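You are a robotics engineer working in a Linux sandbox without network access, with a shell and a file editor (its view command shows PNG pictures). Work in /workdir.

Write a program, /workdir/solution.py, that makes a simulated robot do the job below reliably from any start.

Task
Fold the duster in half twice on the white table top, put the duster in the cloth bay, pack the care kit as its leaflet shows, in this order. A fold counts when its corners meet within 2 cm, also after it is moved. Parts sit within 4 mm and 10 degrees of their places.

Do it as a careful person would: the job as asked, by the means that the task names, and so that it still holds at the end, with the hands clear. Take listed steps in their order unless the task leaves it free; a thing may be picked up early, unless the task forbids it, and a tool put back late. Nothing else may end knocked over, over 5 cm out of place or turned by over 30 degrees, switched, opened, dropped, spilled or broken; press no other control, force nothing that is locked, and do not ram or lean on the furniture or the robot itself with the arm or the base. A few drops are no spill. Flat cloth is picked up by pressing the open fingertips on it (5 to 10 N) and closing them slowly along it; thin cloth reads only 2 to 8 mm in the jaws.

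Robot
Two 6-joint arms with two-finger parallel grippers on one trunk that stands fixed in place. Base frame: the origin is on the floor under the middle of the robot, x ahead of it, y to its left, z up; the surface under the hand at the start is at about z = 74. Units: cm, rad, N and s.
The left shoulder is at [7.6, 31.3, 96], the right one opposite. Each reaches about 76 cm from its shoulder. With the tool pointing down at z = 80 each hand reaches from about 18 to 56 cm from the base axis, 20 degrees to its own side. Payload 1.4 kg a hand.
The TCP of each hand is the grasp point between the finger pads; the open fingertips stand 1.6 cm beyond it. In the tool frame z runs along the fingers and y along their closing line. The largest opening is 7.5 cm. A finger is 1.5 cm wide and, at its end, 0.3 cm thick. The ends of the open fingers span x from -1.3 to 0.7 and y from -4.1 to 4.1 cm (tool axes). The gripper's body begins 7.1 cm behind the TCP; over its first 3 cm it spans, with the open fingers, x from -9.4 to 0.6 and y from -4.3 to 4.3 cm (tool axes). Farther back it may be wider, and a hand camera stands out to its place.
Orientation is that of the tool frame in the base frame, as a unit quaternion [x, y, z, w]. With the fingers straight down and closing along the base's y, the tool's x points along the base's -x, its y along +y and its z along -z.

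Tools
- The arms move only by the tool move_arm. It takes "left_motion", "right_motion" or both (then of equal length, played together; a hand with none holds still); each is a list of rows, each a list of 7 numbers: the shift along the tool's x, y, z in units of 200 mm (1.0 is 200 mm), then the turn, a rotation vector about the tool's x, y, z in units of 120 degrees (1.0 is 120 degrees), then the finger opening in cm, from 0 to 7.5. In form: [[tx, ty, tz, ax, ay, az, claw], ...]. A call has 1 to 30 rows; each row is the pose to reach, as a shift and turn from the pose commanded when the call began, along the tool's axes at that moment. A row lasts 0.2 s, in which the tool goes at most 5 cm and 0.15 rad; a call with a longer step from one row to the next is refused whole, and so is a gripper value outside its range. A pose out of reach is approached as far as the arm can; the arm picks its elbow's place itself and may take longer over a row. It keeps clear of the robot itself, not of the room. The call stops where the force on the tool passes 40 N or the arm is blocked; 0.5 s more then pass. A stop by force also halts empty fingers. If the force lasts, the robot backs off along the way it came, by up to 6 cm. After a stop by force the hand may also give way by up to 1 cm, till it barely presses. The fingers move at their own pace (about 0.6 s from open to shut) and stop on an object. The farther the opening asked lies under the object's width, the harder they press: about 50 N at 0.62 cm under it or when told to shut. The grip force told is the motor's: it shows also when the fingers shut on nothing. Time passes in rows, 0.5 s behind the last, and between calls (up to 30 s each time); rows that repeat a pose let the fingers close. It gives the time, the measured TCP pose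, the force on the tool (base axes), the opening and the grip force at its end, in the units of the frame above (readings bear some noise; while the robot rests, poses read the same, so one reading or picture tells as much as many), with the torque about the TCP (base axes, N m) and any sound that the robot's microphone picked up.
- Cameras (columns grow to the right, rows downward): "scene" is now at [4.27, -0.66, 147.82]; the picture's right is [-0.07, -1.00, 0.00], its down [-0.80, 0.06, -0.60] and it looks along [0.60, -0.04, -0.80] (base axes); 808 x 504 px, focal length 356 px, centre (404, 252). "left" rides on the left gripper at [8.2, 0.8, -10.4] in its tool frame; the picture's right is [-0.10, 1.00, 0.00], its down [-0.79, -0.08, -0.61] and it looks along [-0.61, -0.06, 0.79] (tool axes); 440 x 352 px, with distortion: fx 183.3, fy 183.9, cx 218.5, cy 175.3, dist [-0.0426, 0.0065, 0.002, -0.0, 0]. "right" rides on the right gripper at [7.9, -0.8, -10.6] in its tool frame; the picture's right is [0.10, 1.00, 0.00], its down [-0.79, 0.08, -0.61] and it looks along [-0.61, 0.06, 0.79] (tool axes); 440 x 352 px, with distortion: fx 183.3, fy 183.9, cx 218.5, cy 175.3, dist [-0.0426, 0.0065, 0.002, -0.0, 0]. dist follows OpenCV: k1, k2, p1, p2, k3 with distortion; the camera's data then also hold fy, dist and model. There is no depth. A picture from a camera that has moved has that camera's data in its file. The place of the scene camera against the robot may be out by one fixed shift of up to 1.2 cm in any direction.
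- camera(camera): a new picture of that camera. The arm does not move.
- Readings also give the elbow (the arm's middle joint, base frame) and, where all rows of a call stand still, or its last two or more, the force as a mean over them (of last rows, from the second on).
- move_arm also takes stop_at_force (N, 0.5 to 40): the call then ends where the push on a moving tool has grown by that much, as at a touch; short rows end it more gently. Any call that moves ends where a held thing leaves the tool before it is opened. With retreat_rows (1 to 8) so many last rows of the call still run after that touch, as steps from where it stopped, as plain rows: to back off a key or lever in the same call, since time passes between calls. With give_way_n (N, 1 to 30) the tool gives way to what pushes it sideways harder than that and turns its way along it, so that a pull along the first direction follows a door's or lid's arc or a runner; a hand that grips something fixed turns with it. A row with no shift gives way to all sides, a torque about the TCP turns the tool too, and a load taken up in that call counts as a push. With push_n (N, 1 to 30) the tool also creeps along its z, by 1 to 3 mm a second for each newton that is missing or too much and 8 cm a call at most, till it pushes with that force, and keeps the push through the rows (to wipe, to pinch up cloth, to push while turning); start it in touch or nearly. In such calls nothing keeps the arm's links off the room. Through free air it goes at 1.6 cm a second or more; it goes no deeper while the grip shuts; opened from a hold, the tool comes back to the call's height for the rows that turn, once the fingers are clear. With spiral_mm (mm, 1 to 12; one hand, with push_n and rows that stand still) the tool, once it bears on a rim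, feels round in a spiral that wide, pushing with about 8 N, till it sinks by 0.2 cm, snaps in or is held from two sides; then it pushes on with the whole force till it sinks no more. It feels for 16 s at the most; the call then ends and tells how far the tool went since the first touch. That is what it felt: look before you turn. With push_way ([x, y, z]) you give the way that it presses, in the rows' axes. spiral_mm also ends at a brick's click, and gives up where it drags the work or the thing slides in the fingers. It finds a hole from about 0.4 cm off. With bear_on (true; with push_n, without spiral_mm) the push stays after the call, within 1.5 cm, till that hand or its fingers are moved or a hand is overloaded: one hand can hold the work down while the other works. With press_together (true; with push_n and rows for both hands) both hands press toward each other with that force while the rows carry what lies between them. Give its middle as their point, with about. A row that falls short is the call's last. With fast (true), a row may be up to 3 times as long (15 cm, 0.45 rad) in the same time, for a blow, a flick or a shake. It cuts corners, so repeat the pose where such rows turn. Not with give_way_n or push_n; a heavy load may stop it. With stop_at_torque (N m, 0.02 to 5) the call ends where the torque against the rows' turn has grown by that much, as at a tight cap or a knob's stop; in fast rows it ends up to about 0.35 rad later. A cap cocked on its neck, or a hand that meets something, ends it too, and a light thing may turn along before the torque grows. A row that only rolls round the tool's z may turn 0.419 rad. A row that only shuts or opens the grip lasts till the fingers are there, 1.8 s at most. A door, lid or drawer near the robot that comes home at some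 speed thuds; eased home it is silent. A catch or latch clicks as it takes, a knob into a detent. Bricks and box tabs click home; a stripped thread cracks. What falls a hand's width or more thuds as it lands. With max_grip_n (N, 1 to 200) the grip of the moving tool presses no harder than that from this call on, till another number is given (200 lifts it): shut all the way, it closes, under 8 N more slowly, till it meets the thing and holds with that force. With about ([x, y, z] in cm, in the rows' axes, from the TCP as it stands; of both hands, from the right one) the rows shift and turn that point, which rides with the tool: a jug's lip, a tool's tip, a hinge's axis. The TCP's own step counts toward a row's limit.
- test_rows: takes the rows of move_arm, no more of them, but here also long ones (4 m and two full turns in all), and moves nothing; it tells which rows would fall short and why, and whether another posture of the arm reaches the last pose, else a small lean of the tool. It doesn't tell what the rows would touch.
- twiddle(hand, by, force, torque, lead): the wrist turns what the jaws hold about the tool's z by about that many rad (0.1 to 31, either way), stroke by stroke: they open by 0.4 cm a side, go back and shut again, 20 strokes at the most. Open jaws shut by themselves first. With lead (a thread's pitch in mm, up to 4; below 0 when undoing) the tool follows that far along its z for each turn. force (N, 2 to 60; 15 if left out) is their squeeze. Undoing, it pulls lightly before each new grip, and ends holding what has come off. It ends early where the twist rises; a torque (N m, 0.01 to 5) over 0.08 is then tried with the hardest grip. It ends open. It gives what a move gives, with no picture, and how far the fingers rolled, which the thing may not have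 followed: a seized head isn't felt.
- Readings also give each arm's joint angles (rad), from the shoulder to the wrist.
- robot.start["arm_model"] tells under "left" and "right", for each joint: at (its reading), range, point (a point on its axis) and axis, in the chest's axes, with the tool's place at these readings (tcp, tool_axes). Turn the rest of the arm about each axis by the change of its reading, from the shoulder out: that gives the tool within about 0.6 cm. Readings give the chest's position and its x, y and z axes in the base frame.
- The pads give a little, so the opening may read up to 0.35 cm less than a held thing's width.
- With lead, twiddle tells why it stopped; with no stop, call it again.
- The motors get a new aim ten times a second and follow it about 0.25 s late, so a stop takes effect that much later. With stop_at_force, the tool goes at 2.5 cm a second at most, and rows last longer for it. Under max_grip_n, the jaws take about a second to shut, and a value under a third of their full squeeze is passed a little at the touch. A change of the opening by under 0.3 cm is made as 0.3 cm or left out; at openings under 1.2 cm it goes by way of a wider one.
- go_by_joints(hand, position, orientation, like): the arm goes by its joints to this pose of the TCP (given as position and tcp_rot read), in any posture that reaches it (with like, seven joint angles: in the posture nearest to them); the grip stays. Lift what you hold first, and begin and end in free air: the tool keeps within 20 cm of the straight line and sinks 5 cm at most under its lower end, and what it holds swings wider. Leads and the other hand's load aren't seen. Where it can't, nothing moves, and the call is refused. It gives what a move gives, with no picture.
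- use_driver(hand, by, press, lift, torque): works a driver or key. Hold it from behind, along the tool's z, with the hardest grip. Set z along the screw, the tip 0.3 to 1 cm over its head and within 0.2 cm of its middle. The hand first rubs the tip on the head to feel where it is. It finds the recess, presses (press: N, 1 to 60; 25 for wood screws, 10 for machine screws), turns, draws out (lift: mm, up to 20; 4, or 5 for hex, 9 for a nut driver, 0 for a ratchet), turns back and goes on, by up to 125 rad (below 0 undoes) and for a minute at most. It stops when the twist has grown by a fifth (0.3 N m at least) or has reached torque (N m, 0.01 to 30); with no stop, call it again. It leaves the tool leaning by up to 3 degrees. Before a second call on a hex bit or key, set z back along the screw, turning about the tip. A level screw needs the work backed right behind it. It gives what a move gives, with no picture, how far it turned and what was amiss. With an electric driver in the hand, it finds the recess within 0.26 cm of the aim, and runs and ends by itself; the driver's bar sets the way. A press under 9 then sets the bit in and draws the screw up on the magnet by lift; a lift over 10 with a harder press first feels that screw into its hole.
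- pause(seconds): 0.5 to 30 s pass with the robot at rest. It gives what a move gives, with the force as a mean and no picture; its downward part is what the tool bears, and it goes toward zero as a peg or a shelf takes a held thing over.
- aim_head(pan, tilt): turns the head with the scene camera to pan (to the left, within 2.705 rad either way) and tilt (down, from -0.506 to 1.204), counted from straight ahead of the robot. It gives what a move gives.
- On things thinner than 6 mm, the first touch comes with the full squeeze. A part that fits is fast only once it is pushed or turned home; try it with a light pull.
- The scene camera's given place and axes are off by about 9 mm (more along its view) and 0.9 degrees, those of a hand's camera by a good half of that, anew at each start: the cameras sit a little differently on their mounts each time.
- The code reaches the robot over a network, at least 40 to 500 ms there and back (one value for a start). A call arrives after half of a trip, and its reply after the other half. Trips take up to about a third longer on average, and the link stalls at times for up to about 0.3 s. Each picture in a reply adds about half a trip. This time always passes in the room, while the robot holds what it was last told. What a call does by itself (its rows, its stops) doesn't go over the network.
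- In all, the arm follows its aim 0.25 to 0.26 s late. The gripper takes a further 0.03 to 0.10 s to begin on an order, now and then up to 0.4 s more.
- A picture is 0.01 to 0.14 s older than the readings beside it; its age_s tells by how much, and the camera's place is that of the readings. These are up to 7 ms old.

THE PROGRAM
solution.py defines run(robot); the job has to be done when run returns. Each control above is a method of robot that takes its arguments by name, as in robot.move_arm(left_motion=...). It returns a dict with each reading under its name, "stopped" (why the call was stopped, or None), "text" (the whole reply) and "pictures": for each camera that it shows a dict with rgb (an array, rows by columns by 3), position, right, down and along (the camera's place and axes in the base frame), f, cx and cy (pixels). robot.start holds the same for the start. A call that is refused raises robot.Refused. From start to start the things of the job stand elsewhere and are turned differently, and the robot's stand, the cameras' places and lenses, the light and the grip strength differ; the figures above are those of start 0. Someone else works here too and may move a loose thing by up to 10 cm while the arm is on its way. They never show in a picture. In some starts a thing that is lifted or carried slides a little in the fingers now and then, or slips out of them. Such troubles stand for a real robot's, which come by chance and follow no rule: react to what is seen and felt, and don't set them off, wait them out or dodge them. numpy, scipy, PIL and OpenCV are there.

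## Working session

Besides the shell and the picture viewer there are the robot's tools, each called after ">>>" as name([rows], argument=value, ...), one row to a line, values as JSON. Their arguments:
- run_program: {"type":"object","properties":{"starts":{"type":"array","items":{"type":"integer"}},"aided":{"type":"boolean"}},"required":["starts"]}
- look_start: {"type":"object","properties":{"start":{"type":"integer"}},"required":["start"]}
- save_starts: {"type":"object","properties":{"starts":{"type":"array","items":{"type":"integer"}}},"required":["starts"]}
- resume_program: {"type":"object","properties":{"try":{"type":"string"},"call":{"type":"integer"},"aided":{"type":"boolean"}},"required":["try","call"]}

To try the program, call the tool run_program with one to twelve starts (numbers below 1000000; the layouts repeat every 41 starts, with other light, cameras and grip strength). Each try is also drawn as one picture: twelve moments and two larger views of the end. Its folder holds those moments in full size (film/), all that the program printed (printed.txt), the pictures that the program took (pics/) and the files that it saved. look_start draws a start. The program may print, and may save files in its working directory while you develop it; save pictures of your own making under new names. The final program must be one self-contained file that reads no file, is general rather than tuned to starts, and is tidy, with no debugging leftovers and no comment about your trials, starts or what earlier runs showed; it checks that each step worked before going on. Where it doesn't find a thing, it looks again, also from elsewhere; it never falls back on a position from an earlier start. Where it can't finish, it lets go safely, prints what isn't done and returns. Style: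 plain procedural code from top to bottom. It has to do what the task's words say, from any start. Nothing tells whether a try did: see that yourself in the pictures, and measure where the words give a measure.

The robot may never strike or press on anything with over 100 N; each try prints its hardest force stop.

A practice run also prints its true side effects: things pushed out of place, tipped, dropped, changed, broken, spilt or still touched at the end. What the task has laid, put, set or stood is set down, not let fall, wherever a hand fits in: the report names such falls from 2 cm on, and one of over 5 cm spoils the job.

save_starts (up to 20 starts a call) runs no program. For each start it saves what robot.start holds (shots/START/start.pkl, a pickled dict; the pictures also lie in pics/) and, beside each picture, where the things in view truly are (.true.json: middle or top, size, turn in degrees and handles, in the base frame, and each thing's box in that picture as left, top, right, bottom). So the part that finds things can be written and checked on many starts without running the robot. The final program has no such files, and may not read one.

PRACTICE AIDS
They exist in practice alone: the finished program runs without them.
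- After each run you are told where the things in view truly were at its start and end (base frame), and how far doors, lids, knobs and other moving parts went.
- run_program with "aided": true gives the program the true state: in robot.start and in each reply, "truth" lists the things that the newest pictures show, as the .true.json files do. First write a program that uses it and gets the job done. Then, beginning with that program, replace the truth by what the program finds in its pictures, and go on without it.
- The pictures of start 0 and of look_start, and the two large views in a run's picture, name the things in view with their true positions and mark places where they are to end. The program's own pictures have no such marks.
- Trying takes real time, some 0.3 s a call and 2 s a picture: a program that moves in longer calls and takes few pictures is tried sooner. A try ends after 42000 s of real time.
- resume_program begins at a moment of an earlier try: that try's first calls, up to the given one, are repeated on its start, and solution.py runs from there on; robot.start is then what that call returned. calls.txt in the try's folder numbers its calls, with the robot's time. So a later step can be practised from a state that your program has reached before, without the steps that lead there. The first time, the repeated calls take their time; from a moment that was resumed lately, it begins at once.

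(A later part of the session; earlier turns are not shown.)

View /tmp/m.png

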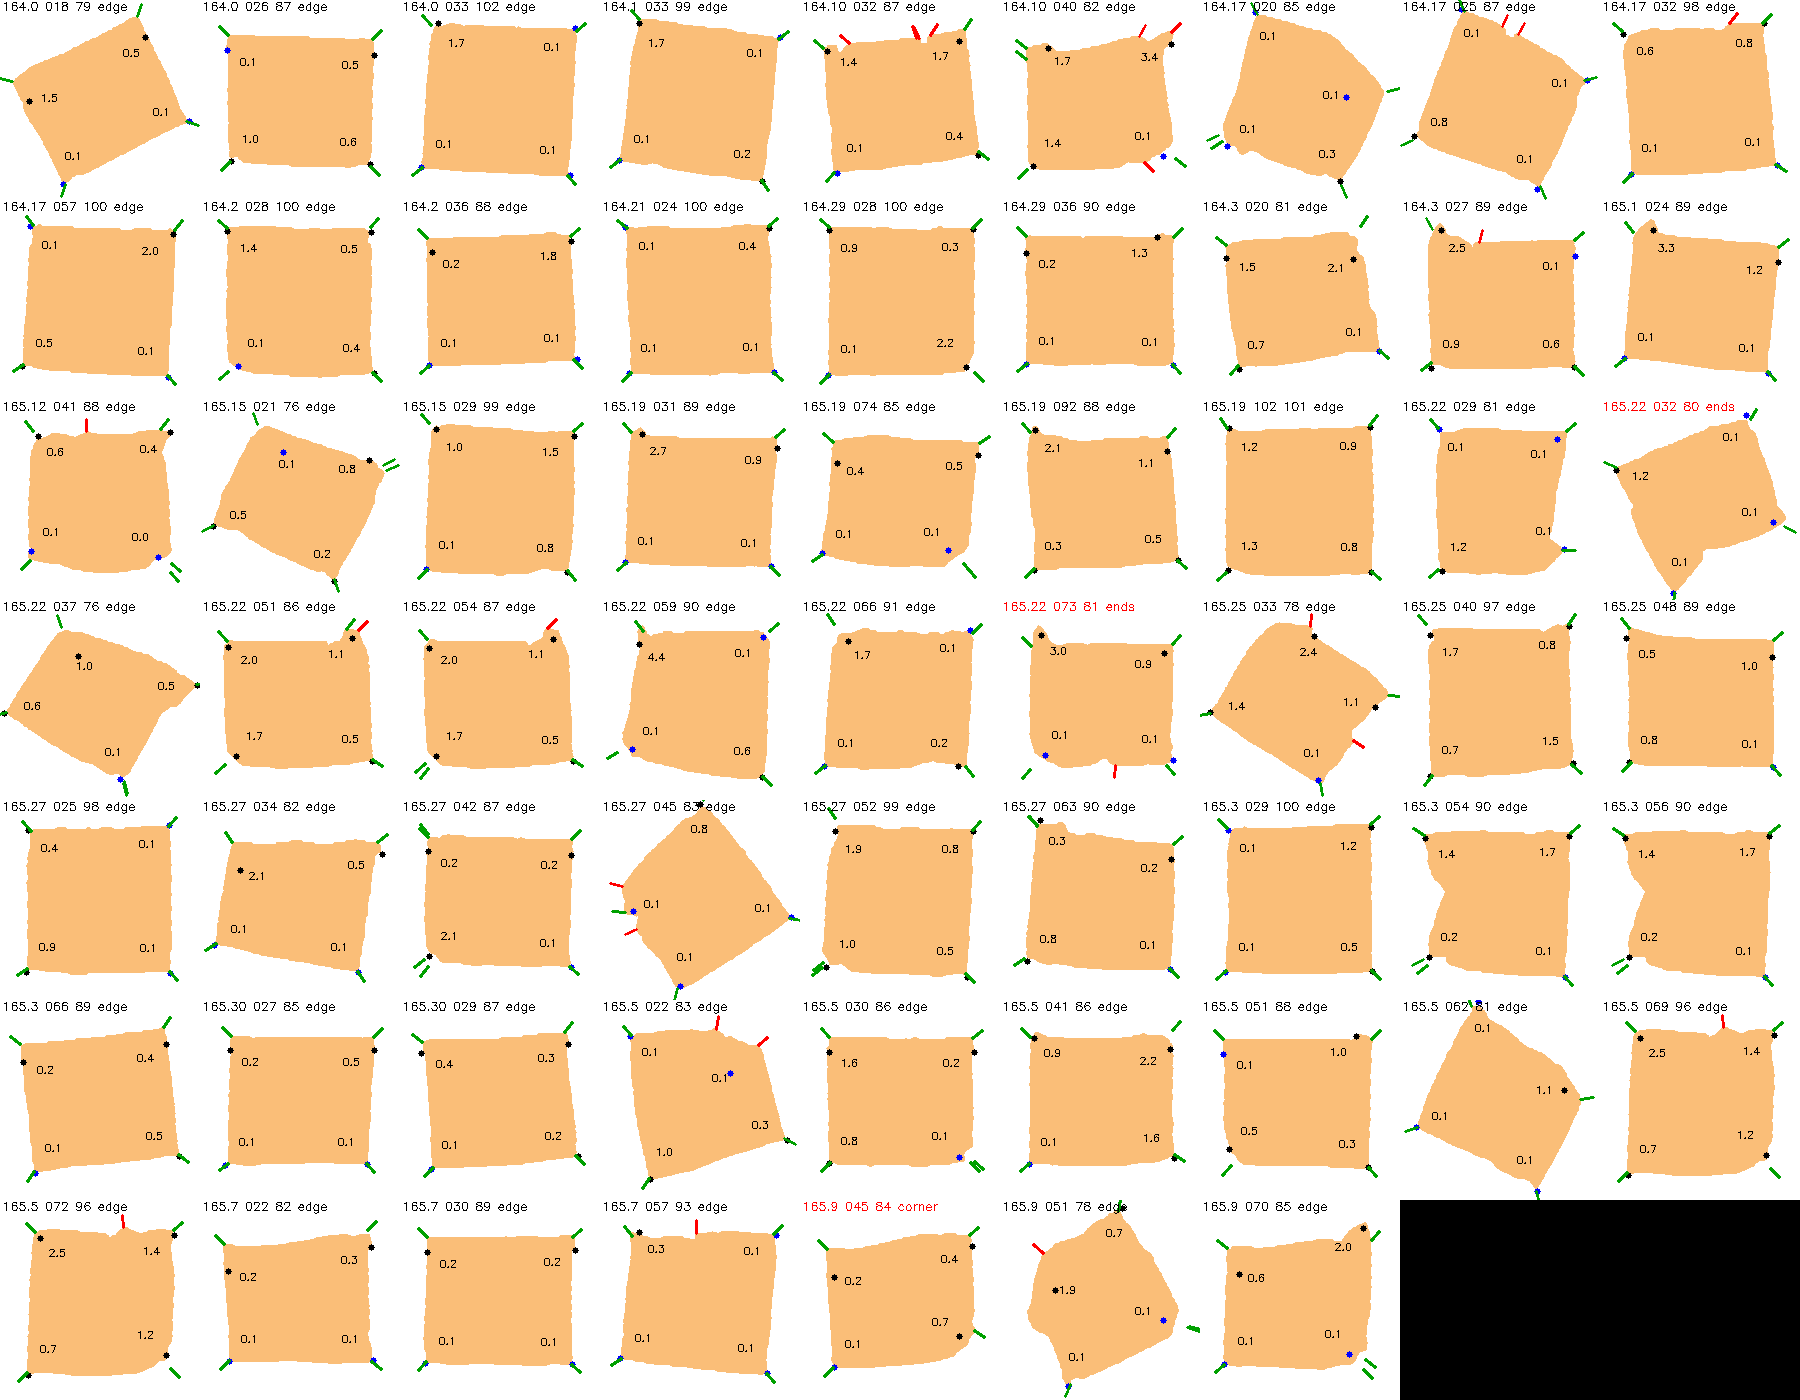

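```bash
cd /workdir/dev && ls && wc -l a_core.py b_cal.py c_see.py d_parts.py e_cloth.py f_run.py l2.py && cat mk.sh && cat l2.py && cat f_run.py
```

```text
a_core.py
a_core_v7.py
b.sh
b_cal.py
build.py
c_see.py
chk.py
cl0.py
cl1.py
cl2.py
core0.py
core1.py
crop.py
d_parts.py
d_parts_v1.py
dbg0.py
dbg1.py
dbg2.py
dbg3.py
dbg4.py
dz.py
e1.py
e10.py
e11.py
e2.py
e3.py
e4.py
e5.py
e6.py
e7.py
e8.py
e9.py
e_cloth.py
e_cloth_old.py
e_cloth_v10.py
e_cloth_v11.py
e_cloth_v12.py
e_cloth_v13.py
e_cloth_v14.py
e_cloth_v14b.py
e_cloth_v15.py
e_cloth_v16.py
e_cloth_v17.py
e_cloth_v2.py
e_cloth_v3.py
e_cloth_v4.py
e_cloth_v5.py
e_cloth_v6.py
e_cloth_v7.py
e_cloth_v8.py
e_cloth_v9.py
ed.py
f1.py
f2.py
f_run.py
f_run_v15.py
f_run_v16.py
g0.py
g1.py
g2.py
g3.py
g4.py
g5.py
h0.py
h1.py
h2.py
h3.py
h4.py
i0.py
j0.py
j1.py
j2.py
j3.py
j4.py
j5.py
j6.py
j7.py
j8.py
j9.py
k1.py
k10.py
k11.py
k12.py
k2.py
k3.py
k4.py
k5.py
k6.py
k7.py
k8.py
k9.py
l0.py
l1.py
l2.py
last.sh
lg.sh
m0.py
m1.py
m16.py
m2.py
m3.py
mk.sh
mm.py
mock.py
multi.py
n1.py
n10.py
n11.py
n2.py
n3.py
n4.py
n5.py
n6.py
n7.py
n8.py
n9.py
p1.py
p10.py
p11.py
p12.py
p2.py
p3.py
p4.py
p5.py
p6.py
p7.py
p8.py
p9.py
q0.py
q1.py
q2.py
r.sh
s2.py
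s3.py
s4.py
sel.py
show.py
st.py
sum.sh
t10.py
t11.py
t12.py
t13.py
t14.py
t15.py
t16.py
t17.py
t18.py
t19.py
t2.py
t20.py
t21.py
t22.py
t3.py
t4.py
t5.py
t6.py
t7.py
t8.py
t9.py
t_ik.py
tops.py
u0.py
v1.py
v2.py
vis0.py
vv.py
w1.py
w2.py
w3.py
w4.py
x0.py
x1.py
x2.py
x3.py
y1.py
y2.py
z3.py
zoom.py
zz.py
   406 a_core.py
   155 b_cal.py
   304 c_see.py
   680 d_parts.py
   980 e_cloth.py
   111 f_run.py
    25 l2.py
  2661 total
#!/bin/bash
cd /workdir/dev; cat a_core.py b_cal.py c_see.py d_parts.py e_cloth.py f_run.py dbg2.py dbg3.py dbg4.py "$@" > ../solution.py; python3 -m pyflakes ../solution.py 2>/dev/null | grep -v redefinition | head; python3 -c "import ast;ast.parse(open('../solution.py').read())"

def lost():
    import traceback, sys
    print('LOST', gap('left'), gap('right'), [f.name for f in traceback.extract_tb(sys.exc_info()[2])][1:])

def each_round(outline):
    pickle.dump((outline, tr(), gauge()), open('o%03d.pkl' % _N[0], 'wb'))
    _, angle, _, _ = rectangle_of(outline)
    if S['last']['time'] > S.setdefault('limit', S['last']['time'] + LIMIT) + 300 * (S['folds'] > 0 and not S['askew']): raise Failed('time')
    if S['folds'] == 1 and abs(angle) <= 0.2: print('TURNED', strip_err(heading(angle + math.pi / 2))); mark('turned%d' % _N[0])
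    if S['folds'] == 2: mark('packet%d' % _N[0]); print('PACKET')
    if S['folds'] == 3: mark('bay%d' % _N[0]); q = in_caddy_frame(outline) - [BAY_X, 0]; print('INBAY', is_in_bay(outline), q.min(0), q.max(0))

def checked(hand, view, corners, seen, tip):
    S['far'] = corners
    if S['folds'] == 1: S.pop('layers', None)
    sample_view(view, 'chk%d%s' % (S['folds'], hand), heading(S.get('open corner', 0) - math.pi / 4))
    print('MEASURE', S['folds'], hand, seen and '%.1f %.1f' % (norm(tip - seen['tip']), norm(tip - corners[hand]['tip'])))

def oracle(meet):
    if S['folds'] == 1: print('FOLDED', strip_err(heading(0)), meet)
    print('VERDICT', S['folds'], meet, dists())
    return meet

LIMIT = 850


# ---------------------------------------------------------------- the job

CLOTH_STEPS = 90


def start_again(outline):
    """Forgets the folds that have gone wrong, and notes a place where the duster has a free corner."""
    middle, angle, length, width = rectangle_of(outline)
    print("REJECTED", S["folds"], dists())  # DEV
    if S["folds"] == 1:
        S["trailing"] = middle + left_of(heading(angle)) * width / 2 - heading(angle) * length / 2
    else:
        S["trailing"] = open_corner(outline)["tip"]
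    was_strip = S["folds"] == 1 and abs(angle) > 1.1 and length > 27 and width < 18
    S.update(folds=0, chance=0.0)
    if was_strip:
        unfold(outline)


def work_on_duster(outline, losses):
    """Makes the next step with the duster as it lies. Tells whether it lies folded in the bay."""
    folds, (middle, angle, _, _) = S["folds"] * (losses < 4 and not S["askew"]), rectangle_of(outline)
    if folds == 3 and is_in_bay(outline) and is_square(outline) and layers_meet({"right": open_corner(outline)}, 2.0):
        return True
    if folds == 2 and is_square(outline) and is_beside_bay(outline):
        stow(outline)
    elif folds == 2 and is_square(outline) and layers_meet({"left": open_corner(outline)}, 2.1):
        slide_to_bay(outline)
    elif folds == 1 and is_strip(outline):
        (turn_strip if abs(angle) > 0.2 or middle[0] < 47 else second_fold)(outline)
    elif S["folds"]:
        start_again(outline)
    else:
        S["chance"] = min(S["chance"] + 0.5, 5.0)
        spread_more(outline, S["chance"] + 4 * losses)
    return False


def fold_and_stow():
    """Works on the duster, looking at it before each step, till it lies folded in the bay."""
    S.update({"dice": np.random.default_rng(0), "folds": 0, "askew": False, "chance": 0.0, "last step": "", "trailing": S["zone"]})
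    losses = 0
    for _ in range(CLOTH_STEPS):
        try:
            withdraw()
            outline = see_cloth("loop")
            note_duster(outline)
            each_round(outline)  # DEV
            if work_on_duster(outline, losses):
                S["duster"] = None
                return
            losses = 0
        except LostHold:
            lost()  # DEV
            lay_aside()
            losses += 1
    raise Failed("the duster does not lie folded in the cloth bay")


def get_ready():
    """Finds everything and makes room for the work."""
    survey_things(calibrate())
    S["caddy's first y"] = S["caddy"][0][1]
    choose_zone()
    park(*SIDE)
    note_duster(see_cloth())
    bring_pockets_in_reach()
    park(*SIDE)


def put_caddy_back():
    slide_caddy_sideways(S["caddy's first y"])


def free_hands():
    """After a step that could not be finished: lowers what a hand still holds till it rests, lets go and withdraws."""
    note(S["robot"].pause(seconds=0.5))
    resync(*SIDE)
    for hand in SIDE:
        if gap(hand) > S["grip"][hand] + 0.07 and S["last"][hand + "_gripper_force"] > 8:
            straight(hand, at(S["aim"][hand][0], TABLE_Z + 3), step=0.5, stop_at_force=6)
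            set_grip([hand], [min(gap(hand) + 2, OPEN)] * 4)
            straight(hand, *raised(S["aim"][hand], 8.0))
    park(*SIDE)


def attempt(what, step, *arguments):
    """Makes a step of the job. If it fails, frees the hands and says so. Tells whether it is done."""
    try:
        step(*arguments)
        return True
    except (Failed, S["robot"].Refused) as reason:
        print(f"Not done: {what} ({reason}).")
        free_hands()
        return False


def run(robot):
    begin(robot)
    if not attempt("the whole job", get_ready):
        return
    attempt("making room for the duster", clear_zone)
    attempt("folding the duster and putting it in the cloth bay", fold_and_stow)
    for name in 2 * list(PARTS):
        if name not in S["packed"]:
            attempt(f"packing the part '{name}'", pack, name)
    attempt("putting the caddy back", put_caddy_back)
    park(*SIDE)
    print("In the cloth bay:", "the folded duster." if S["duster"] is None else "nothing.", "Packed:", ", ".join(S["packed"]))
```

```bash
cd /workdir/dev && cat e_cloth.py
```

```text
# ---------------------------------------------------------------- seeing the duster

CLOTH = 28.8
CLOTH_Z = TABLE_Z + 0.15
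SPACING = 0.25


def cloth_mask(view, pale=False):
    """Which pixels show the orange duster. Seen at a flat angle it is pale; against the caddy's card it must not be."""
    view = leaving_out(view, [placed(PARTS[name]["edges"][0], pose) for name, pose in S["parts"].items()])
    caddy = np.vstack([placed(CADDY["edges"][0] * [1, 1, up], S["caddy"]) for up in (0, 1)])
    off_caddy = leaving_out(view, [caddy])["free"] > 0
    red, yellow, _ = np.moveaxis(cv2.GaussianBlur(view["tones"], (0, 0), 0.6), -1, 0)
    core = (red > 0.26) & (red < 0.72) & (yellow > np.where(off_caddy, 0.3 if pale else 0.52, 0.6))
    core = cv2.dilate(cv2.morphologyEx(np.uint8(core), cv2.MORPH_OPEN, np.ones((2, 2))), np.ones((5, 5)))
    return core * (red + yellow > np.where(off_caddy, 0.45 if pale else 0.55, 0.9)) * view["free"]


def cloth_outline(view, middle, reach, z=CLOTH_Z):
    """The duster's outline on the level z within reach of middle, anticlockwise in even steps; or None."""
    steps = np.arange(-reach, reach, 0.125)
    places = np.stack(np.broadcast_arrays(middle[0] + steps, middle[1] + steps[:, None], z), -1)
    on_table = (np.abs(places[..., :2] - S["table"]) < TABLE_HALF + 2).all(-1)
    covered = sample(np.float32(cloth_mask(view)), project(view, places), 0) * on_table
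    contours = cv2.findContours(np.uint8(cv2.GaussianBlur(covered, (0, 0), 1.0) > 0.45), cv2.RETR_EXTERNAL,
                                cv2.CHAIN_APPROX_NONE)[0]
    largest = max(contours, key=cv2.contourArea, default=None)
    if largest is None or cv2.contourArea(largest) < 12 * 64:
        return None
    points = places[largest[:, 0, 1], largest[:, 0, 0], :2]
    points = points if cv2.contourArea(largest, oriented=True) > 0 else points[::-1]
    points = sum(np.roll(points, shift, 0) for shift in (-1, 0, 1)) / 3
    way = np.append(0, np.cumsum(np.linalg.norm(np.diff(points, axis=0), axis=1)))
    return np.stack([np.interp(np.arange(0, way[-1], SPACING), way, column) for column in points.T], 1)


def area_of(outline):
    return cv2.contourArea(np.float32(outline))


def see_cloth(tag=""):
    """The duster's outline from the head; if it does not show there, from the hands that are free."""
    view = look("scene")
    outline = cloth_outline(view, S["zone"] + [14, 0], 45)
    top(tag, view, outline)  # DEV
    for hand in SIDE:
        if outline is None and not any(map(has_cloth, SIDE)):
            views = overviews(at(S["zone"] + [8, 20 * SIDE[hand]], TABLE_Z), hand)
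            outlines = [cloth_outline(view, S["zone"] + [14, 0], 45) for view in views]
            outline = max((one for one in outlines if one is not None), key=area_of, default=None)
    if outline is None:
        raise Failed("the duster is not to be found")
    return outline


def line_of(points):
    """The line through these points: a point on it, its direction, and their mean distance from it."""
    _, sizes, axes = np.linalg.svd(points - points.mean(0), full_matrices=False)
    return points.mean(0), axes[0] * np.sign(axes[0] @ (points[-1] - points[0])), sizes[1] / math.sqrt(len(points))


def leg_of(outline, corner, way, first, last):
    """The outline between two distances from a corner, anticlockwise (way 1) or clockwise."""
    return outline[(corner["index"] + int(way) * np.arange(round(first / SPACING), round(last / SPACING))) % len(outline)]


def corner_at(outline, index, first, last):
    """The corner at this point of the outline, judged by its legs between two distances from there: its tip, the way
    into the cloth, and a flaw below 1 if it is square. Legs that begin farther off pass over a dog-ear."""
    corner = {"index": index, "tip": outline[index], "legs": last}
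    (a, along_a, rough_a), (b, along_b, rough_b) = (line_of(leg_of(outline, corner, way, first, last)) for way in (1, -1))
    angle = wrap(angle_of(along_b) - angle_of(along_a))
    corner["inward"] = heading(angle_of(along_a) + angle % (2 * math.pi) / 2)
    if not 0.6 < angle < 2.5:
        return dict(corner, flaw=9.0)
    crossing = a + along_a * np.linalg.solve(np.column_stack([along_a, -along_b]), b - a)[0]
    blunt = max(0.0, norm(crossing - corner["tip"]) - first + 0.55)
    flaw = norm([(angle - math.pi / 2) / 0.5, max(rough_a, rough_b) / 0.25, blunt / 0.9, 0.6 * (first > 1)])
    tip = corner["tip"] + (crossing - corner["tip"]) * (flaw < 1) * (1.0 if first > 1 else 0.5)
    return dict(corner, tip=tip, flaw=flaw, ear=math.sqrt(2) * np.linalg.norm(outline - tip, axis=1).min())


def corners_of(outline):
    """The corners at all points where the outline sticks out."""
    ahead, behind = np.roll(outline, -8, 0) - outline, outline - np.roll(outline, 8, 0)
    bend = np.arctan2(behind[:, 0] * ahead[:, 1] - behind[:, 1] * ahead[:, 0], (ahead * behind).sum(1))
    sharpest = np.max([np.roll(bend, shift) for shift in range(-7, 8)], 0)
    legs = [(0.75, 4.75), (2.75, 7.0)] + [(5.5, 11.0)] * (openness(outline) > 0.76)
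    return [min((corner_at(outline, i, *leg) for leg in legs), key=lambda corner: corner["flaw"])
            for i in np.nonzero((bend == sharpest) & (bend > 0.6))[0]]


def corner_in(view, corner, reach, z=CLOTH_Z):
    """Fits a right angle to the duster in a close picture, within reach of this corner. Gives it, or None."""
    legs = corner.get("legs", 4.75)
    steps = np.arange(-reach - legs - 1.5, reach + legs + 1.5, 0.1)
    pixels = project(view, np.stack(np.broadcast_arrays(corner["tip"][0] + steps, corner["tip"][1] + steps[:, None], z), -1))
    free = sample(view["free"], pixels, 0)
    inside = cv2.GaussianBlur((2 * sample(np.float32(cloth_mask(view, True)), pixels, 0) - 1) * free, (0, 0), 2.0)
    shifts, best = grid((-reach, -reach), (reach, reach), 0.1), (0.55, None)
    lengths, depths = np.repeat(np.linspace(0.18, 0.95, 13) * legs, 6), np.tile(np.linspace(-0.75, 0.75, 6), 13)
    for turn in np.linspace(-8, 8, 13) / legs ** 2:
        a, b = (heading(angle_of(corner["inward"]) + turn + side * math.pi / 4) for side in (1, -1))
        probes = np.vstack([np.outer(lengths, a) + np.outer(depths, b), np.outer(lengths, b) + np.outer(depths, a)])
        scores = (sample(inside, (shifts[:, None] + probes - steps[0]) / 0.1) * np.tile(np.sign(depths), 2)).mean(1)
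        scores -= 0.02 * np.linalg.norm(shifts, axis=1) + 0.05 * abs(turn)
        if scores.max() > best[0]:
            shift = shifts[scores.argmax()]
            blunt = sample(inside, (shift + np.array([[1.1, 1.1], [1.7, 0.5], [0.5, 1.7]]) @ [a, b] - steps[0]) / 0.1).mean() < 0
            best = (scores.max(), dict(corner, tip=corner["tip"] + shift, inward=unit(a + b), blunt=blunt, fit=scores.max()))
    found = best[1] or corner  # DEV
    keep(view, view["name"] + "_corner", [at(found["tip"] + 3 * k * heading(angle_of(found["inward"]) + s * math.pi / 4), z) for k in (0, 1) for s in (1, -1)])  # DEV
    print("corner", view["name"], "%.2f" % best[0], corner["tip"], found["tip"] - corner["tip"], "%.2f" % wrap(angle_of(found["inward"]) - angle_of(corner["inward"])), near_corner(found["tip"]), "BLUNT" * int(found.get("blunt", 0)))  # DEV
    return best[1]


def rectangle_of(outline):
    """The rectangle round an outline: its middle, its long side's heading (ahead or to the right), length and width."""
    middle, sizes, angle = cv2.minAreaRect(np.float32(outline))
    angle = wrap(math.radians(angle + 90 * (sizes[1] > sizes[0])) + math.pi / 4, math.pi) - math.pi / 4
    return np.array(middle), angle, max(sizes), min(sizes)


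def openness(outline):
    return area_of(outline) / CLOTH ** 2


# ---------------------------------------------------------------- holding the duster

# A scoop has one fingertip on the table this far outside an edge, and the other on the cloth this far inside it.
OUTSIDE, DEEP = 1.2, 4.0
# The hands scoop an edge this far in from its corners, and pinch a corner this far from its tip.
INSET, OFF_TIP = 1.5, 2.7
# Held by a hem, the duster hangs this long. One layer reads less than TWO_LAYERS between the fingers.
HANGS, TWO_LAYERS = 25.8, 0.26
# Laying an end down, the fingers trail by this angle and stop this far short of its place.
TRAIL, HELD = 0.65, 2.3
# The hands keep an edge taut by drawing this much apart.
TAUT = 0.6


class LostHold(Exception):
    """The duster is not in the fingers as it should be."""


def has_cloth(hand):
    return S["grip"][hand] < 0.5 and gap(hand) > max(0.07, S["grip"][hand] + 0.03)


def tip_of(hand):
    return placed(TIP, S["pose"][hand])


def between_hands():
    return (tip_of("left") - tip_of("right"))[:2]


def holding(hand, spot, height, R, towards=None):
    """The pose with the fingertips at this height over spot, leaning outwards as far as the reach needs."""
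    tip = at(spot, S["felt table"][hand] + height)
    axis = at(left_of(heading(bearing(hand, spot)) if towards is None else towards), 0)
    for lean in np.arange(0, 1.2, 0.025):
        leant = rot(-lean * axis) @ R
        if margin(hand, tip - leant @ TIP, leant, slice(1, 4)) > 0.1:
            break
    return tip - leant @ TIP, leant


def pitch_for(span):
    """How far two hands that face each other lean apart, with their fingertips this far from each other."""
    return max(0.22, 1.12 - 0.045 * span)


def facing(end, ahead, span, stations):
    """The ways of both hands, facing each other across a line that runs ahead to end, through stations: how far
    short of that end, how high, and how much the fingers trail."""
    along = left_of(ahead)
    return {hand: [holding(hand, end + side * span / 2 * along - short * ahead, height,
                           rot(at(along * sum(trail), 0)) @ tool(angle_of(-side * along), pitch_for(span)), ahead)
                   for short, height, *trail in stations] for hand, side in SIDE.items()}


def abreast(stations, span):
    """The same over the zone, through stations (how far from its near end, how high)."""
    return facing(S["zone"], heading(0), span, [(-x, height) for x, height in stations])


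def in_caddy_frame(spots):
    return (spots - S["caddy"][0][:2]) @ S["caddy"][1][:2, :2]


def level_at(spot):
    """How high over the table the duster rests at this spot."""
    x, y = in_caddy_frame(spot)
    if abs(x) > CADDY_HALF[0] or abs(y) > CADDY_HALF[1]:
        return 0.0
    return FLOOR_Z if x > BAY_X - BAY_HALF else FOAM_Z


def cloth_obstacles():
    """What a hand has to keep off when it reaches for the duster, which may lie on the caddy or in its bay."""
    things = obstacles(("duster", "caddy", "bay"))
    pieces = [(-11, 0, 6.35, 11, FOAM_Z - 0.6)] + [(BAY_X + 10.8 * x, 10.8 * y, 0.5 + 10.5 * abs(y), 0.5 + 10.5 * abs(x), RIM_Z)
                                                   for x, y in ((1, 0), (-1, 0), (0, 1), (0, -1))]
    for k, (x, y, half_x, half_y, height) in enumerate(pieces):
        things[k] = (chain(S["caddy"], (np.array([x, y, 0]), np.eye(3))), np.array([half_x, half_y, height]), False)
    return things


def pinching(hand, spot, yaws, pitch):
    """The first pose with both fingertips on spot, closing across one of yaws and clear of everything; or None."""
    things = cloth_obstacles()
    for yaw in yaws:
        for lean in sorted(pitch + np.arange(-0.7, 0.6, 0.1), key=lambda lean: abs(lean - pitch - 0.01)):
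            R = tool(yaw, lean)
            pose = (at(spot, TABLE_Z + level_at(spot) + 0.7 * abs(math.sin(lean))) - R @ TIP, R)
            if -0.55 < lean < 0.75 and min(margin(hand, *raised(pose, up)) for up in (0, 5)) > 0.08 and \
                    clearance(placed(hand_points(5.5), raised(pose, 0.3)), things) > 0.6 and has_room(hand, pose):
                return pose
    return None


def hold_at(hand, spot, yaws, pitch, opening=DEEP + OUTSIDE, corner=None, still=(0, 0)):
    """A plan for a pinch, or None if the hand cannot get there. The hand's camera will aim it by the corner. The
    finger on the side that still points to keeps its place while they close."""
    pose = pinching(hand, spot, yaws, pitch)
    return pose and {"pose": pose, "spot": spot, "yaws": np.array(yaws), "pitch": pitch, "opening": opening,
                     "corner": corner, "still": np.array(still)}


def corner_hold(hand, corner, way, pitch, inset, depth, outside=OUTSIDE):
    """The plan for pinching the edge that leaves a corner anticlockwise (way 1) or clockwise: inset along that edge,
    with one fingertip at this depth inside it and the other one outside."""
    along, inward = (heading(angle_of(corner["inward"]) + side * way * math.pi / 4) for side in (-1, 1))
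    return hold_at(hand, corner["tip"] + along * inset + inward * (depth - outside) / 2,
                   angle_of(along) + np.array([0, 0.25, -0.25]), pitch, depth + outside, corner, inward * (outside > 0))


def fit_together(holds):
    """Whether both hands can take their holds, and the poses a little higher, without meeting each other."""
    if not all(holds.values()):
        return False
    poses = {hand: holds[hand]["pose"] for hand in SIDE}
    clouds = [placed(hand_points(5.5), pose) for pose in poses.values()]
    nearer = 0.5 * unit(poses["right"][0] - poses["left"][0]) - [0, 1.2, 0]
    places = {hand: [poses[hand][0] + nearer * side * inward + UP * up
                     for inward, up in ((-6, 14), (1, 14), (1, 9), (1, 5), (1, 0.5))] for hand, side in SIDE.items()}
    ways = {hand: [(p, reachable_pose(hand, p, wrist_angles(hand, *poses[hand]))) for p in places[hand]] for hand in SIDE}
    return cKDTree(clouds[0]).query(clouds[1])[0].min() > 2.5 and accepted(ways)


def approach(goals):
    """Takes the empty hands over everything to these poses; one after the other if they meet on the way."""
    ways = {hand: way_over(hand, goal) for hand, goal in goals.items()}
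    if not travel({hand: way[:1] * (max(map(len, ways.values())) - len(way)) + way for hand, way in ways.items()}):
        withdraw([hand for hand in SIDE if not has_cloth(hand)])
        if not all(go_over(hand, goal) for hand, goal in sorted(goals.items(), key=lambda pair: -pair[1][0][0])):
            raise LostHold


def press(frames, force, **options):
    """Runs the rows with the fingertips pressed on what lies under them."""
    down = np.mean([R.T @ -UP for _, R, _ in frames[0].values()], 0)
    return play(frames, push_n=force, push_way=[float(v) for v in unit(down)], **options)


def give_of(hand, pose):
    """How far a pressed arm gives: outwards, and along its fingers."""
    return 0.018 * (pose[0] - BASE[hand])[:2] + 1.3 * pose[1][:2, 2]


def bear_evenly(poses, force):
    """Presses the open fingertips down at these poses and rolls the hands till both tips bear alike."""
    shifts = {hand: -give_of(hand, pose) for hand, pose in poses.items()}
    turns = {hand: at(0.025 * left_of(heading(bearing(hand, p))), 0) for hand, (p, R) in poses.items()}
    gains, levers = {hand: 0.02 for hand in poses}, {hand: 0.0 for hand in poses}
< truncated lines 279-696 >
... layers_meet(far, 1.8, 1.9)
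    return True


def unfold(outline):
    """Takes the top layer of a first fold that has gone wrong and lays the duster out again."""
    middle, angle, length, width = rectangle_of(outline)
    ahead = heading(angle + math.pi / 2)
    holds = {hand: corner_hold(hand, corner, -SIDE[hand], pitch_for(length - 5), 2.5, 6.6, -2.0)
             for hand, corner in end_corners(middle + ahead * width / 2, ahead, length).items()}
    print("UNFOLD")  # DEV
    if fit_together(holds):
        take_up(holds)
        lay_out(norm(between_hands()), HANGS - 2.2)
        smooth_far_hem()


def turn_strip(outline):
    """Presses both hands on the duster that is folded once and turns it on the table till it points ahead."""
    middle, first, _, _ = rectangle_of(outline)
    goal, frames = np.array([max(49.0, S["zone"][0] + 17), S["zone"][1] + 1]), []
    for share in [0] * 5 + list(np.linspace(0, 1, 20)) + [1] * 2:
        angle, centre = first * (1 - share), middle + share * (goal - middle)
        frames.append({hand: holding(hand, centre - side * 9 * heading(angle), 0.5, rot([-0.3 * side * math.cos(angle), 0, 0])
                                     @ tool(angle + 0.455 - 0.925 * side)) for hand, side in SIDE.items()})
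    S["grip"].update({hand: 0.0 for hand in SIDE})
    approach({hand: raised(pose, 4.0) for hand, pose in frames[0].items()})
    if play(rows_through([{hand: (*raised(pose, up), 0.0) for hand, pose in frames[0].items()} for up in (1.5, 0.3, 0.3)], 2.0)):
        press([{hand: (p - at(give_of(hand, (p, R)), 0) * min(k / 4, 1), R, 0.0) for hand, (p, R) in frame.items()}
               for k, frame in enumerate(frames)], 4)
    travel({hand: [(S["aim"][hand][0] + [0, side, 3.0], S["aim"][hand][1])] for hand, side in SIDE.items()}, 2.0)


def at_hem(ahead, trail, pitch):
    return rot(at(left_of(ahead) * trail, 0)) @ tool(angle_of(ahead) - math.pi / 2, pitch)


def at_crease(ahead, trail, yaw):
    return rot(at(left_of(ahead) * trail, 0)) @ rot(at(0.45 * ahead, 0)) @ tool(angle_of(ahead) + yaw)


def take_both_layers(corners, ahead):
    """Takes the near end of the strip. A scoop would leave the lower of the two loose corners lying. So the right hand
    lifts the crease, and the left one slides a finger under both hems beside the corners that still lie."""
    def crease_up(share):
        spot = crease + share ** 2 * (3.0 * ahead + 3.8 * along)
        return holding("right", spot, 8.4 * share, at_crease(ahead, 0.4 * share ** 2, 0.0), ahead)

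    def under_hem(depth, height, opening=6.0):
        R = at_hem(ahead, -0.6, 0.6)
        lower_tip = at(corner["tip"] + depth * ahead - 3.7 * along, TABLE_Z + height) + behind
        return lower_tip + R[:, 1] * np.sign(R[:2, 1] @ ahead) * opening / 2 - R @ TIP, R, float(opening)

    along, corner, behind = left_of(ahead), dict(corners["left"], legs=4.75), np.zeros(3)
    hold = corner_hold("right", corners["right"], 1, 0.12, 2.7, 2.6)
    if hold is None:
        raise LostHold
    take_up({"right": hold}, layers=2)
    crease, S["grip"]["left"] = tip_of("right")[:2], 6.0
    carry_cloth({"right": [crease_up(0.35)]}, 1.0)
    approach({"left": under_hem(-1.5, 4.0)[:2]})
    corner = corner_in(look("left"), corner, 2.0, CLOTH_Z + 0.1) or dict(corner, tip=corner["tip"] - 0.6 * along)
    play(rows_through([{"left": under_hem(-1.5, height), "right": (*crease_up(share), 0.0)}
                       for share, height in ((0.6, 3.0), (0.8, 2.0), (1, 2.0), (1, 2.0))], 1.0))
    behind = np.clip(S["aim"]["left"][0] - S["pose"]["left"][0], -1.5, 1.5)
    print("behind", behind); show("ready", ahead)  # DEV
    play(rows_through([{"left": under_hem(depth, 1.1)} for depth in (-0.7, 1.6, 1.6)], 0.8))
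    show("in", ahead)  # DEV
    for height in (1.1, 1.6):
        if play([{"left": under_hem(1.6, height, opening)} for opening in (*np.arange(gap("left"), 0.6, -0.4), 0, 0, 0)]):
            break
    show("shut", ahead)  # DEV
    if not all(map(has_cloth, SIDE)):
        play(rows_through([{"left": under_hem(-3, 4.0, 3.0)}], 0.5))
        travel({"right": [crease_up(share) for share in (0.8, 0.6, 0.4, 0.15)]}, 1.0)
        raise LostHold


def with_strip(corner, span, stations):
    """The ways of the hands that hold the strip's end, through stations: how far short of this far left corner, how
    high, and how much the fingers trail. The twist of the crease in the right hand takes up some cloth."""
    ahead = heading(angle_of(corner["inward"]) + 0.75 * math.pi)
    left = corner["tip"] - 4.2 * left_of(ahead)
    right = left - span * left_of(ahead)
    return {"left": [holding("left", left - short * ahead, height, at_hem(ahead, trail, 0.3), ahead)
                     for short, height, trail in stations],
            "right": [holding("right", right - short * ahead, 0.85 * height, at_crease(ahead, max(trail, 0.4), -1.1), ahead)
                      for short, height, trail in stations]}


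def second_fold(outline):
    """Folds the strip into a square: takes its near end, draws the strip into reach, and lays that end on the far one."""
    middle, angle, length, width = rectangle_of(outline)
    ahead = heading(angle)
    corners = end_corners(middle - ahead * length / 2, -ahead, width)
    set_layers(ahead); S["P0"] = corners["left"]["tip"]; print("START", layers(ahead))  # DEV
    take_both_layers(corners, ahead)
    S["askew"], span = True, norm(tip_of("left") - tip_of("right")) + TAUT
    drawn = max(42.0, S["zone"][0] + 14) - corners["left"]["tip"][0]
    far = {"tip": corners["left"]["tip"] + drawn * ahead, "inward": heading(angle - 0.75 * math.pi), "legs": 4.75}
    carry_cloth(with_strip(far, span, [(drawn - 4, 6.5, -0.2), (13, 12.5, 0), (18.5, 15.8, 0)]), 1.5)
    for reach, stations in ((7.0, [(16, 11.8, 0), (12, 10.2, 0.1), (8.5, 7.6, 0.35)]), (2.5, [(4.7, 4.2, TRAIL)] * 2),
                            (1.5, [(2.8, 2.4, TRAIL)] + [(2.6, 1.4, TRAIL)] * 2)):
        show("lay", ahead)  # DEV
        seen = corner_in(look("left"), far, reach, CLOTH_Z + 0.3)
        far = seen or far
        behind = (S["aim"]["left"][0] - S["pose"]["left"][0])[:2] * [0, 1]
        carry_cloth(with_strip(dict(far, tip=far["tip"] + behind), span, stations), 1.3)
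    show("down", ahead)  # DEV
    ahead = heading(angle_of(far["inward"]) + 0.75 * math.pi)
    open_along(ahead, [(0.8, 0.4, 0), (1.6, 1, 0), (2.4, 1.6, 0), (3.2, 2.2, 0.2), (4, 3, 0.6), (4, 3.5, 1.6), (4, 3.8, 3), (4, 3.8, 4)])
    S.update({"folds": 2, "askew": False, "open corner": angle_of(-far["inward"])})
    keep(look("left"), "Lreleased"); print("RELEASED", layers(ahead))  # DEV


# ---------------------------------------------------------------- putting the duster in the bay

def diagonal_of(outline):
    """The middle of the folded duster, and the way from there to its open corner."""
    middle, angle, length, width = rectangle_of(outline)
    S["open corner"] += wrap(angle + math.pi / 4 - S["open corner"], math.pi / 2)
    out = heading(S["open corner"])
    return middle, out * (width + length) / math.sqrt(8)


def beside_bay(distance=CADDY_HALF[1] + 14):
    return placed(np.array([BAY_X, distance, 0]), S["caddy"])[:2]


def turn_to_bay():
    """How far the folded duster has to turn for its second crease to face the bay."""
    return wrap(angle_of(S["caddy"][1][:, 1]) + math.pi / 4 - S["open corner"])


def is_beside_bay(outline):
    middle, _ = diagonal_of(outline)
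    return norm(middle - beside_bay()) < 2.5 and abs(turn_to_bay()) < 0.25


def slide_to_bay(outline):
    """Presses the open fingertips on the folded duster and slides it beside the bay, its second crease foremost."""
    middle, diagonal = diagonal_of(outline)
    turn = turn_to_bay()
    poses = [holding("right", middle + share * (beside_bay() - middle), 0.7,
                     tool(bearing("right", (middle + beside_bay()) / 2) + turn * (share - 0.5)))
             for share in list(np.linspace(0, 1, 27)) + [1] * 3]
    S["grip"]["right"] = 7.0
    approach({"right": raised(poses[0], 4.0)})
    if play(rows_through([{"right": (*raised(poses[0], up), 7.0)} for up in (1.5, 0.5, 0.5)], 2.0)):
        bear_evenly({"right": poses[0]}, 4)
        p0, R0 = S["aim"]["right"]
        press([{"right": (p + p0 - poses[0][0], R0 @ poses[0][1].T @ R, 7.0)} for p, R in poses], 4)
        S["open corner"] += turn
    st("right", "slid")  # DEV
    straight("right", *raised(S["aim"]["right"], 5.0), step=1.5)


def stow(outline):
    """Scoops up the middle of the second crease, which wraps all layers, and tows the duster over the rim into the bay."""
    middle, diagonal = diagonal_of(outline)
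    hold = corner_hold("right", {"tip": middle + left_of(diagonal), "inward": -unit(left_of(diagonal))}, 1, 0.1, CLOTH / 4, 3.0)
    if hold is None:
        raise LostHold
    take_up({"right": hold}, 7, 4)
    watch("right", "got"); print("GOT", layers(heading(S["open corner"] - math.pi / 4)))  # DEV
    here, ahead = tip_of("right")[:2], S["caddy"][1][:, 0]
    stations = [(here - 2 * left_of(ahead), 2.2, 0.5)]
    stations += [(beside_bay(y), height, 1) for y, height in ((13, 5.0), (9, 5.3), (3, 5.0), (-1.5, 3.6), (-5.5, 1.9))]
    carry_cloth({"right": [holding("right", spot, height, rot(ahead * TRAIL * share) @ tool(angle_of(ahead), 0.1))
                           for spot, height, share in stations]}, 1.0)
    watch("right", "tow"); print("TOW", layers(heading(math.pi / 2)))  # DEV
    open_along(-left_of(ahead), [(0.8, 0.4, 0), (1.6, 1, 0), (2.4, 1.6, 0), (3.2, 2.2, 0.2), (4, 3, 0.8), (4, 3, 2), (4, 3, 4), (4, 3, 6)], ["right"])
    S["folds"] = 3


def corner_views(corners):
    """Close pictures of these corners, from outside and from so low down that the edges of the layers show."""
    poses = {}
    for hand, corner in corners.items():
        spot = corner["tip"] + 6.5 * corner["inward"]
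        yaw = bearing(hand, spot) + np.clip(wrap(angle_of(corner["inward"]) - bearing(hand, spot)), -1.7, 1.7)
        poses[hand] = holding(hand, spot, 2.4 + 8 * level_at(spot), tool(yaw, 0.62 - 0.5 * level_at(spot)))
        S["grip"][hand] = OPEN
    if all(norm(pose[0] - S["aim"][hand][0]) < 12 for hand, pose in poses.items()):
        travel({hand: [raised(pose, 1.5), pose, pose] for hand, pose in poses.items()})
    else:
        approach(poses)
    return {hand: look(hand) for hand in corners}


def edge_marks(light):
    """Where this even picture of a corner shows sharp lines; those along its rows or columns may be faint."""
    detail, marks = cv2.GaussianBlur(light, (0, 0), 1.5) - cv2.GaussianBlur(light, (0, 0), 3.2), 0
    for across, down, least in ((0.1, 0.1, 0.014), (12, 0.1, 0.011), (0.1, 12, 0.011)):
        drawn_out = cv2.GaussianBlur(detail, (0, 0), sigmaX=across, sigmaY=down)
        contrast = cv2.GaussianBlur(np.hypot(drawn_out, 3 * np.hypot(*np.gradient(drawn_out))), (0, 0), 1.5)
        crest = contrast > 0.7 * cv2.dilate(contrast, np.ones((15, 15))) * (across != down)
        marks |= np.uint8(crest & (contrast > max(least, 2.6 * np.median(contrast[100:, 100:]))))
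    _, labels, sizes, _ = cv2.connectedComponentsWithStats(marks)
    return marks * (sizes[:, 2:4].max(1) > 24)[labels]


def top_corner(view, corner, z):
    """The corner of the top layer: the nearest point to the outline's corner that can be reached from well inside
    without crossing an edge."""
    legs = np.array([heading(angle_of(corner["inward"]) + side * math.pi / 4) for side in (1, -1)])
    spots = corner["tip"] + np.dstack(np.meshgrid(*[np.arange(-2, 8, 0.05)] * 2)) @ legs
    light = np.log(np.float32(view["rgb"]) + 10) @ np.float32([0.4, 0.4, 0.2])
    marks = edge_marks(sample(light, project(view, np.dstack([spots, np.full(spots.shape[:2], z)]))))
    smooth = cv2.erode(1 - marks, np.ones((31, 31)), borderValue=0)
    smooth[:45] = smooth[:, :45] = 0
    labels = cv2.connectedComponents(smooth)[1]
    inner = labels[140:, 140:]
    if not inner.any():
        return spots[-1, -1]
    top = cv2.dilate(np.uint8(labels == np.bincount(inner[inner > 0]).argmax()), np.ones((43, 43)))
    return spots[top > 0][np.linalg.norm(spots[top > 0] - corner["tip"], axis=1).argmin()]


def layers_meet(corners, short, over=math.inf):
    """Whether at these corners the top layer ends less than short from the outline's corner, and less than over
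    from where the corner is given."""
    views, meet = corner_views(corners), True
    for hand, corner in corners.items():
        z = CLOTH_Z + 0.2 + level_at(corner["tip"] + 5 * corner["inward"])
        seen = corner_in(views[hand], dict(corner, legs=6.0), 3.0, z)
        tip = seen and top_corner(views[hand], seen, z)
        meet &= bool(seen and norm(tip - seen["tip"]) < short and norm(tip - corner["tip"]) < over)
        checked(hand, views[hand], corners, seen, tip)  # DEV
    meet = oracle(meet)  # DEV
    return meet


def open_corner(outline):
    middle, diagonal = diagonal_of(outline)
    return {"tip": middle + diagonal, "inward": -unit(diagonal)}


def is_strip(outline):
    _, _, length, width = rectangle_of(outline)
    print("is_strip", width, length, area_of(outline) / (width * length))  # DEV
    return 13.9 < width < 15.7 and 28 < length < 31.5 and area_of(outline) > 0.9 * width * length


def is_square(outline):
    _, _, length, width = rectangle_of(outline)
    print("is_square", width, length, area_of(outline) / (width * length))  # DEV
    return 13.5 < width and length < 16.3 and area_of(outline) > 0.84 * width * length


def is_in_bay(outline):
    return np.abs(in_caddy_frame(outline) - [BAY_X, 0]).max() < BAY_HALF + 0.6


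# ---------------------------------------------------------------- the cloth's place

def choose_zone():
    """The middle of the near end of the patch of table on which the duster is spread."""
    x, y = S["table"]
    S["zone"] = np.array([max(25.0, x - 33), max(y + 1.5, -1.5)])
    S["felt table"] = {hand: TABLE_Z for hand in SIDE}


def in_zone(spots, extra=0.0):
    x, y = (spots - S["zone"]).T
    return (x < 40 + extra) & (y < 26 + extra)


def note_duster(outline):
    (x, y), sizes, angle = cv2.minAreaRect(np.float32(outline))
    S["duster"] = ((np.array([x, y, TABLE_Z]), rot([0, 0, math.radians(angle)])), np.append(sizes, 4.4) / 2, False)


def clear_zone():
    """Stands the parts that are in the duster's way farther to the left."""
    for _ in range(16):
        check_parts()
        extra = {name: 5.0 if name == "bottle" else PARTS[name]["size"][0] / 2 - 1 for name in S["parts"]}
        names = [name for name, pose in S["parts"].items() if in_zone(pose[0][:2], extra[name])]
        names.sort(key=lambda name: (name != "bottle", norm(S["parts"][name][0][:2] - BASE["left"][:2])))
        if not any(shift_part("left", name, S["zone"] + [8, 40], lambda spots: ~in_zone(spots, extra[name] + 1.5))
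                   for name in names):
            print("zone left with", names)  # DEV
            break
        park("left")
```

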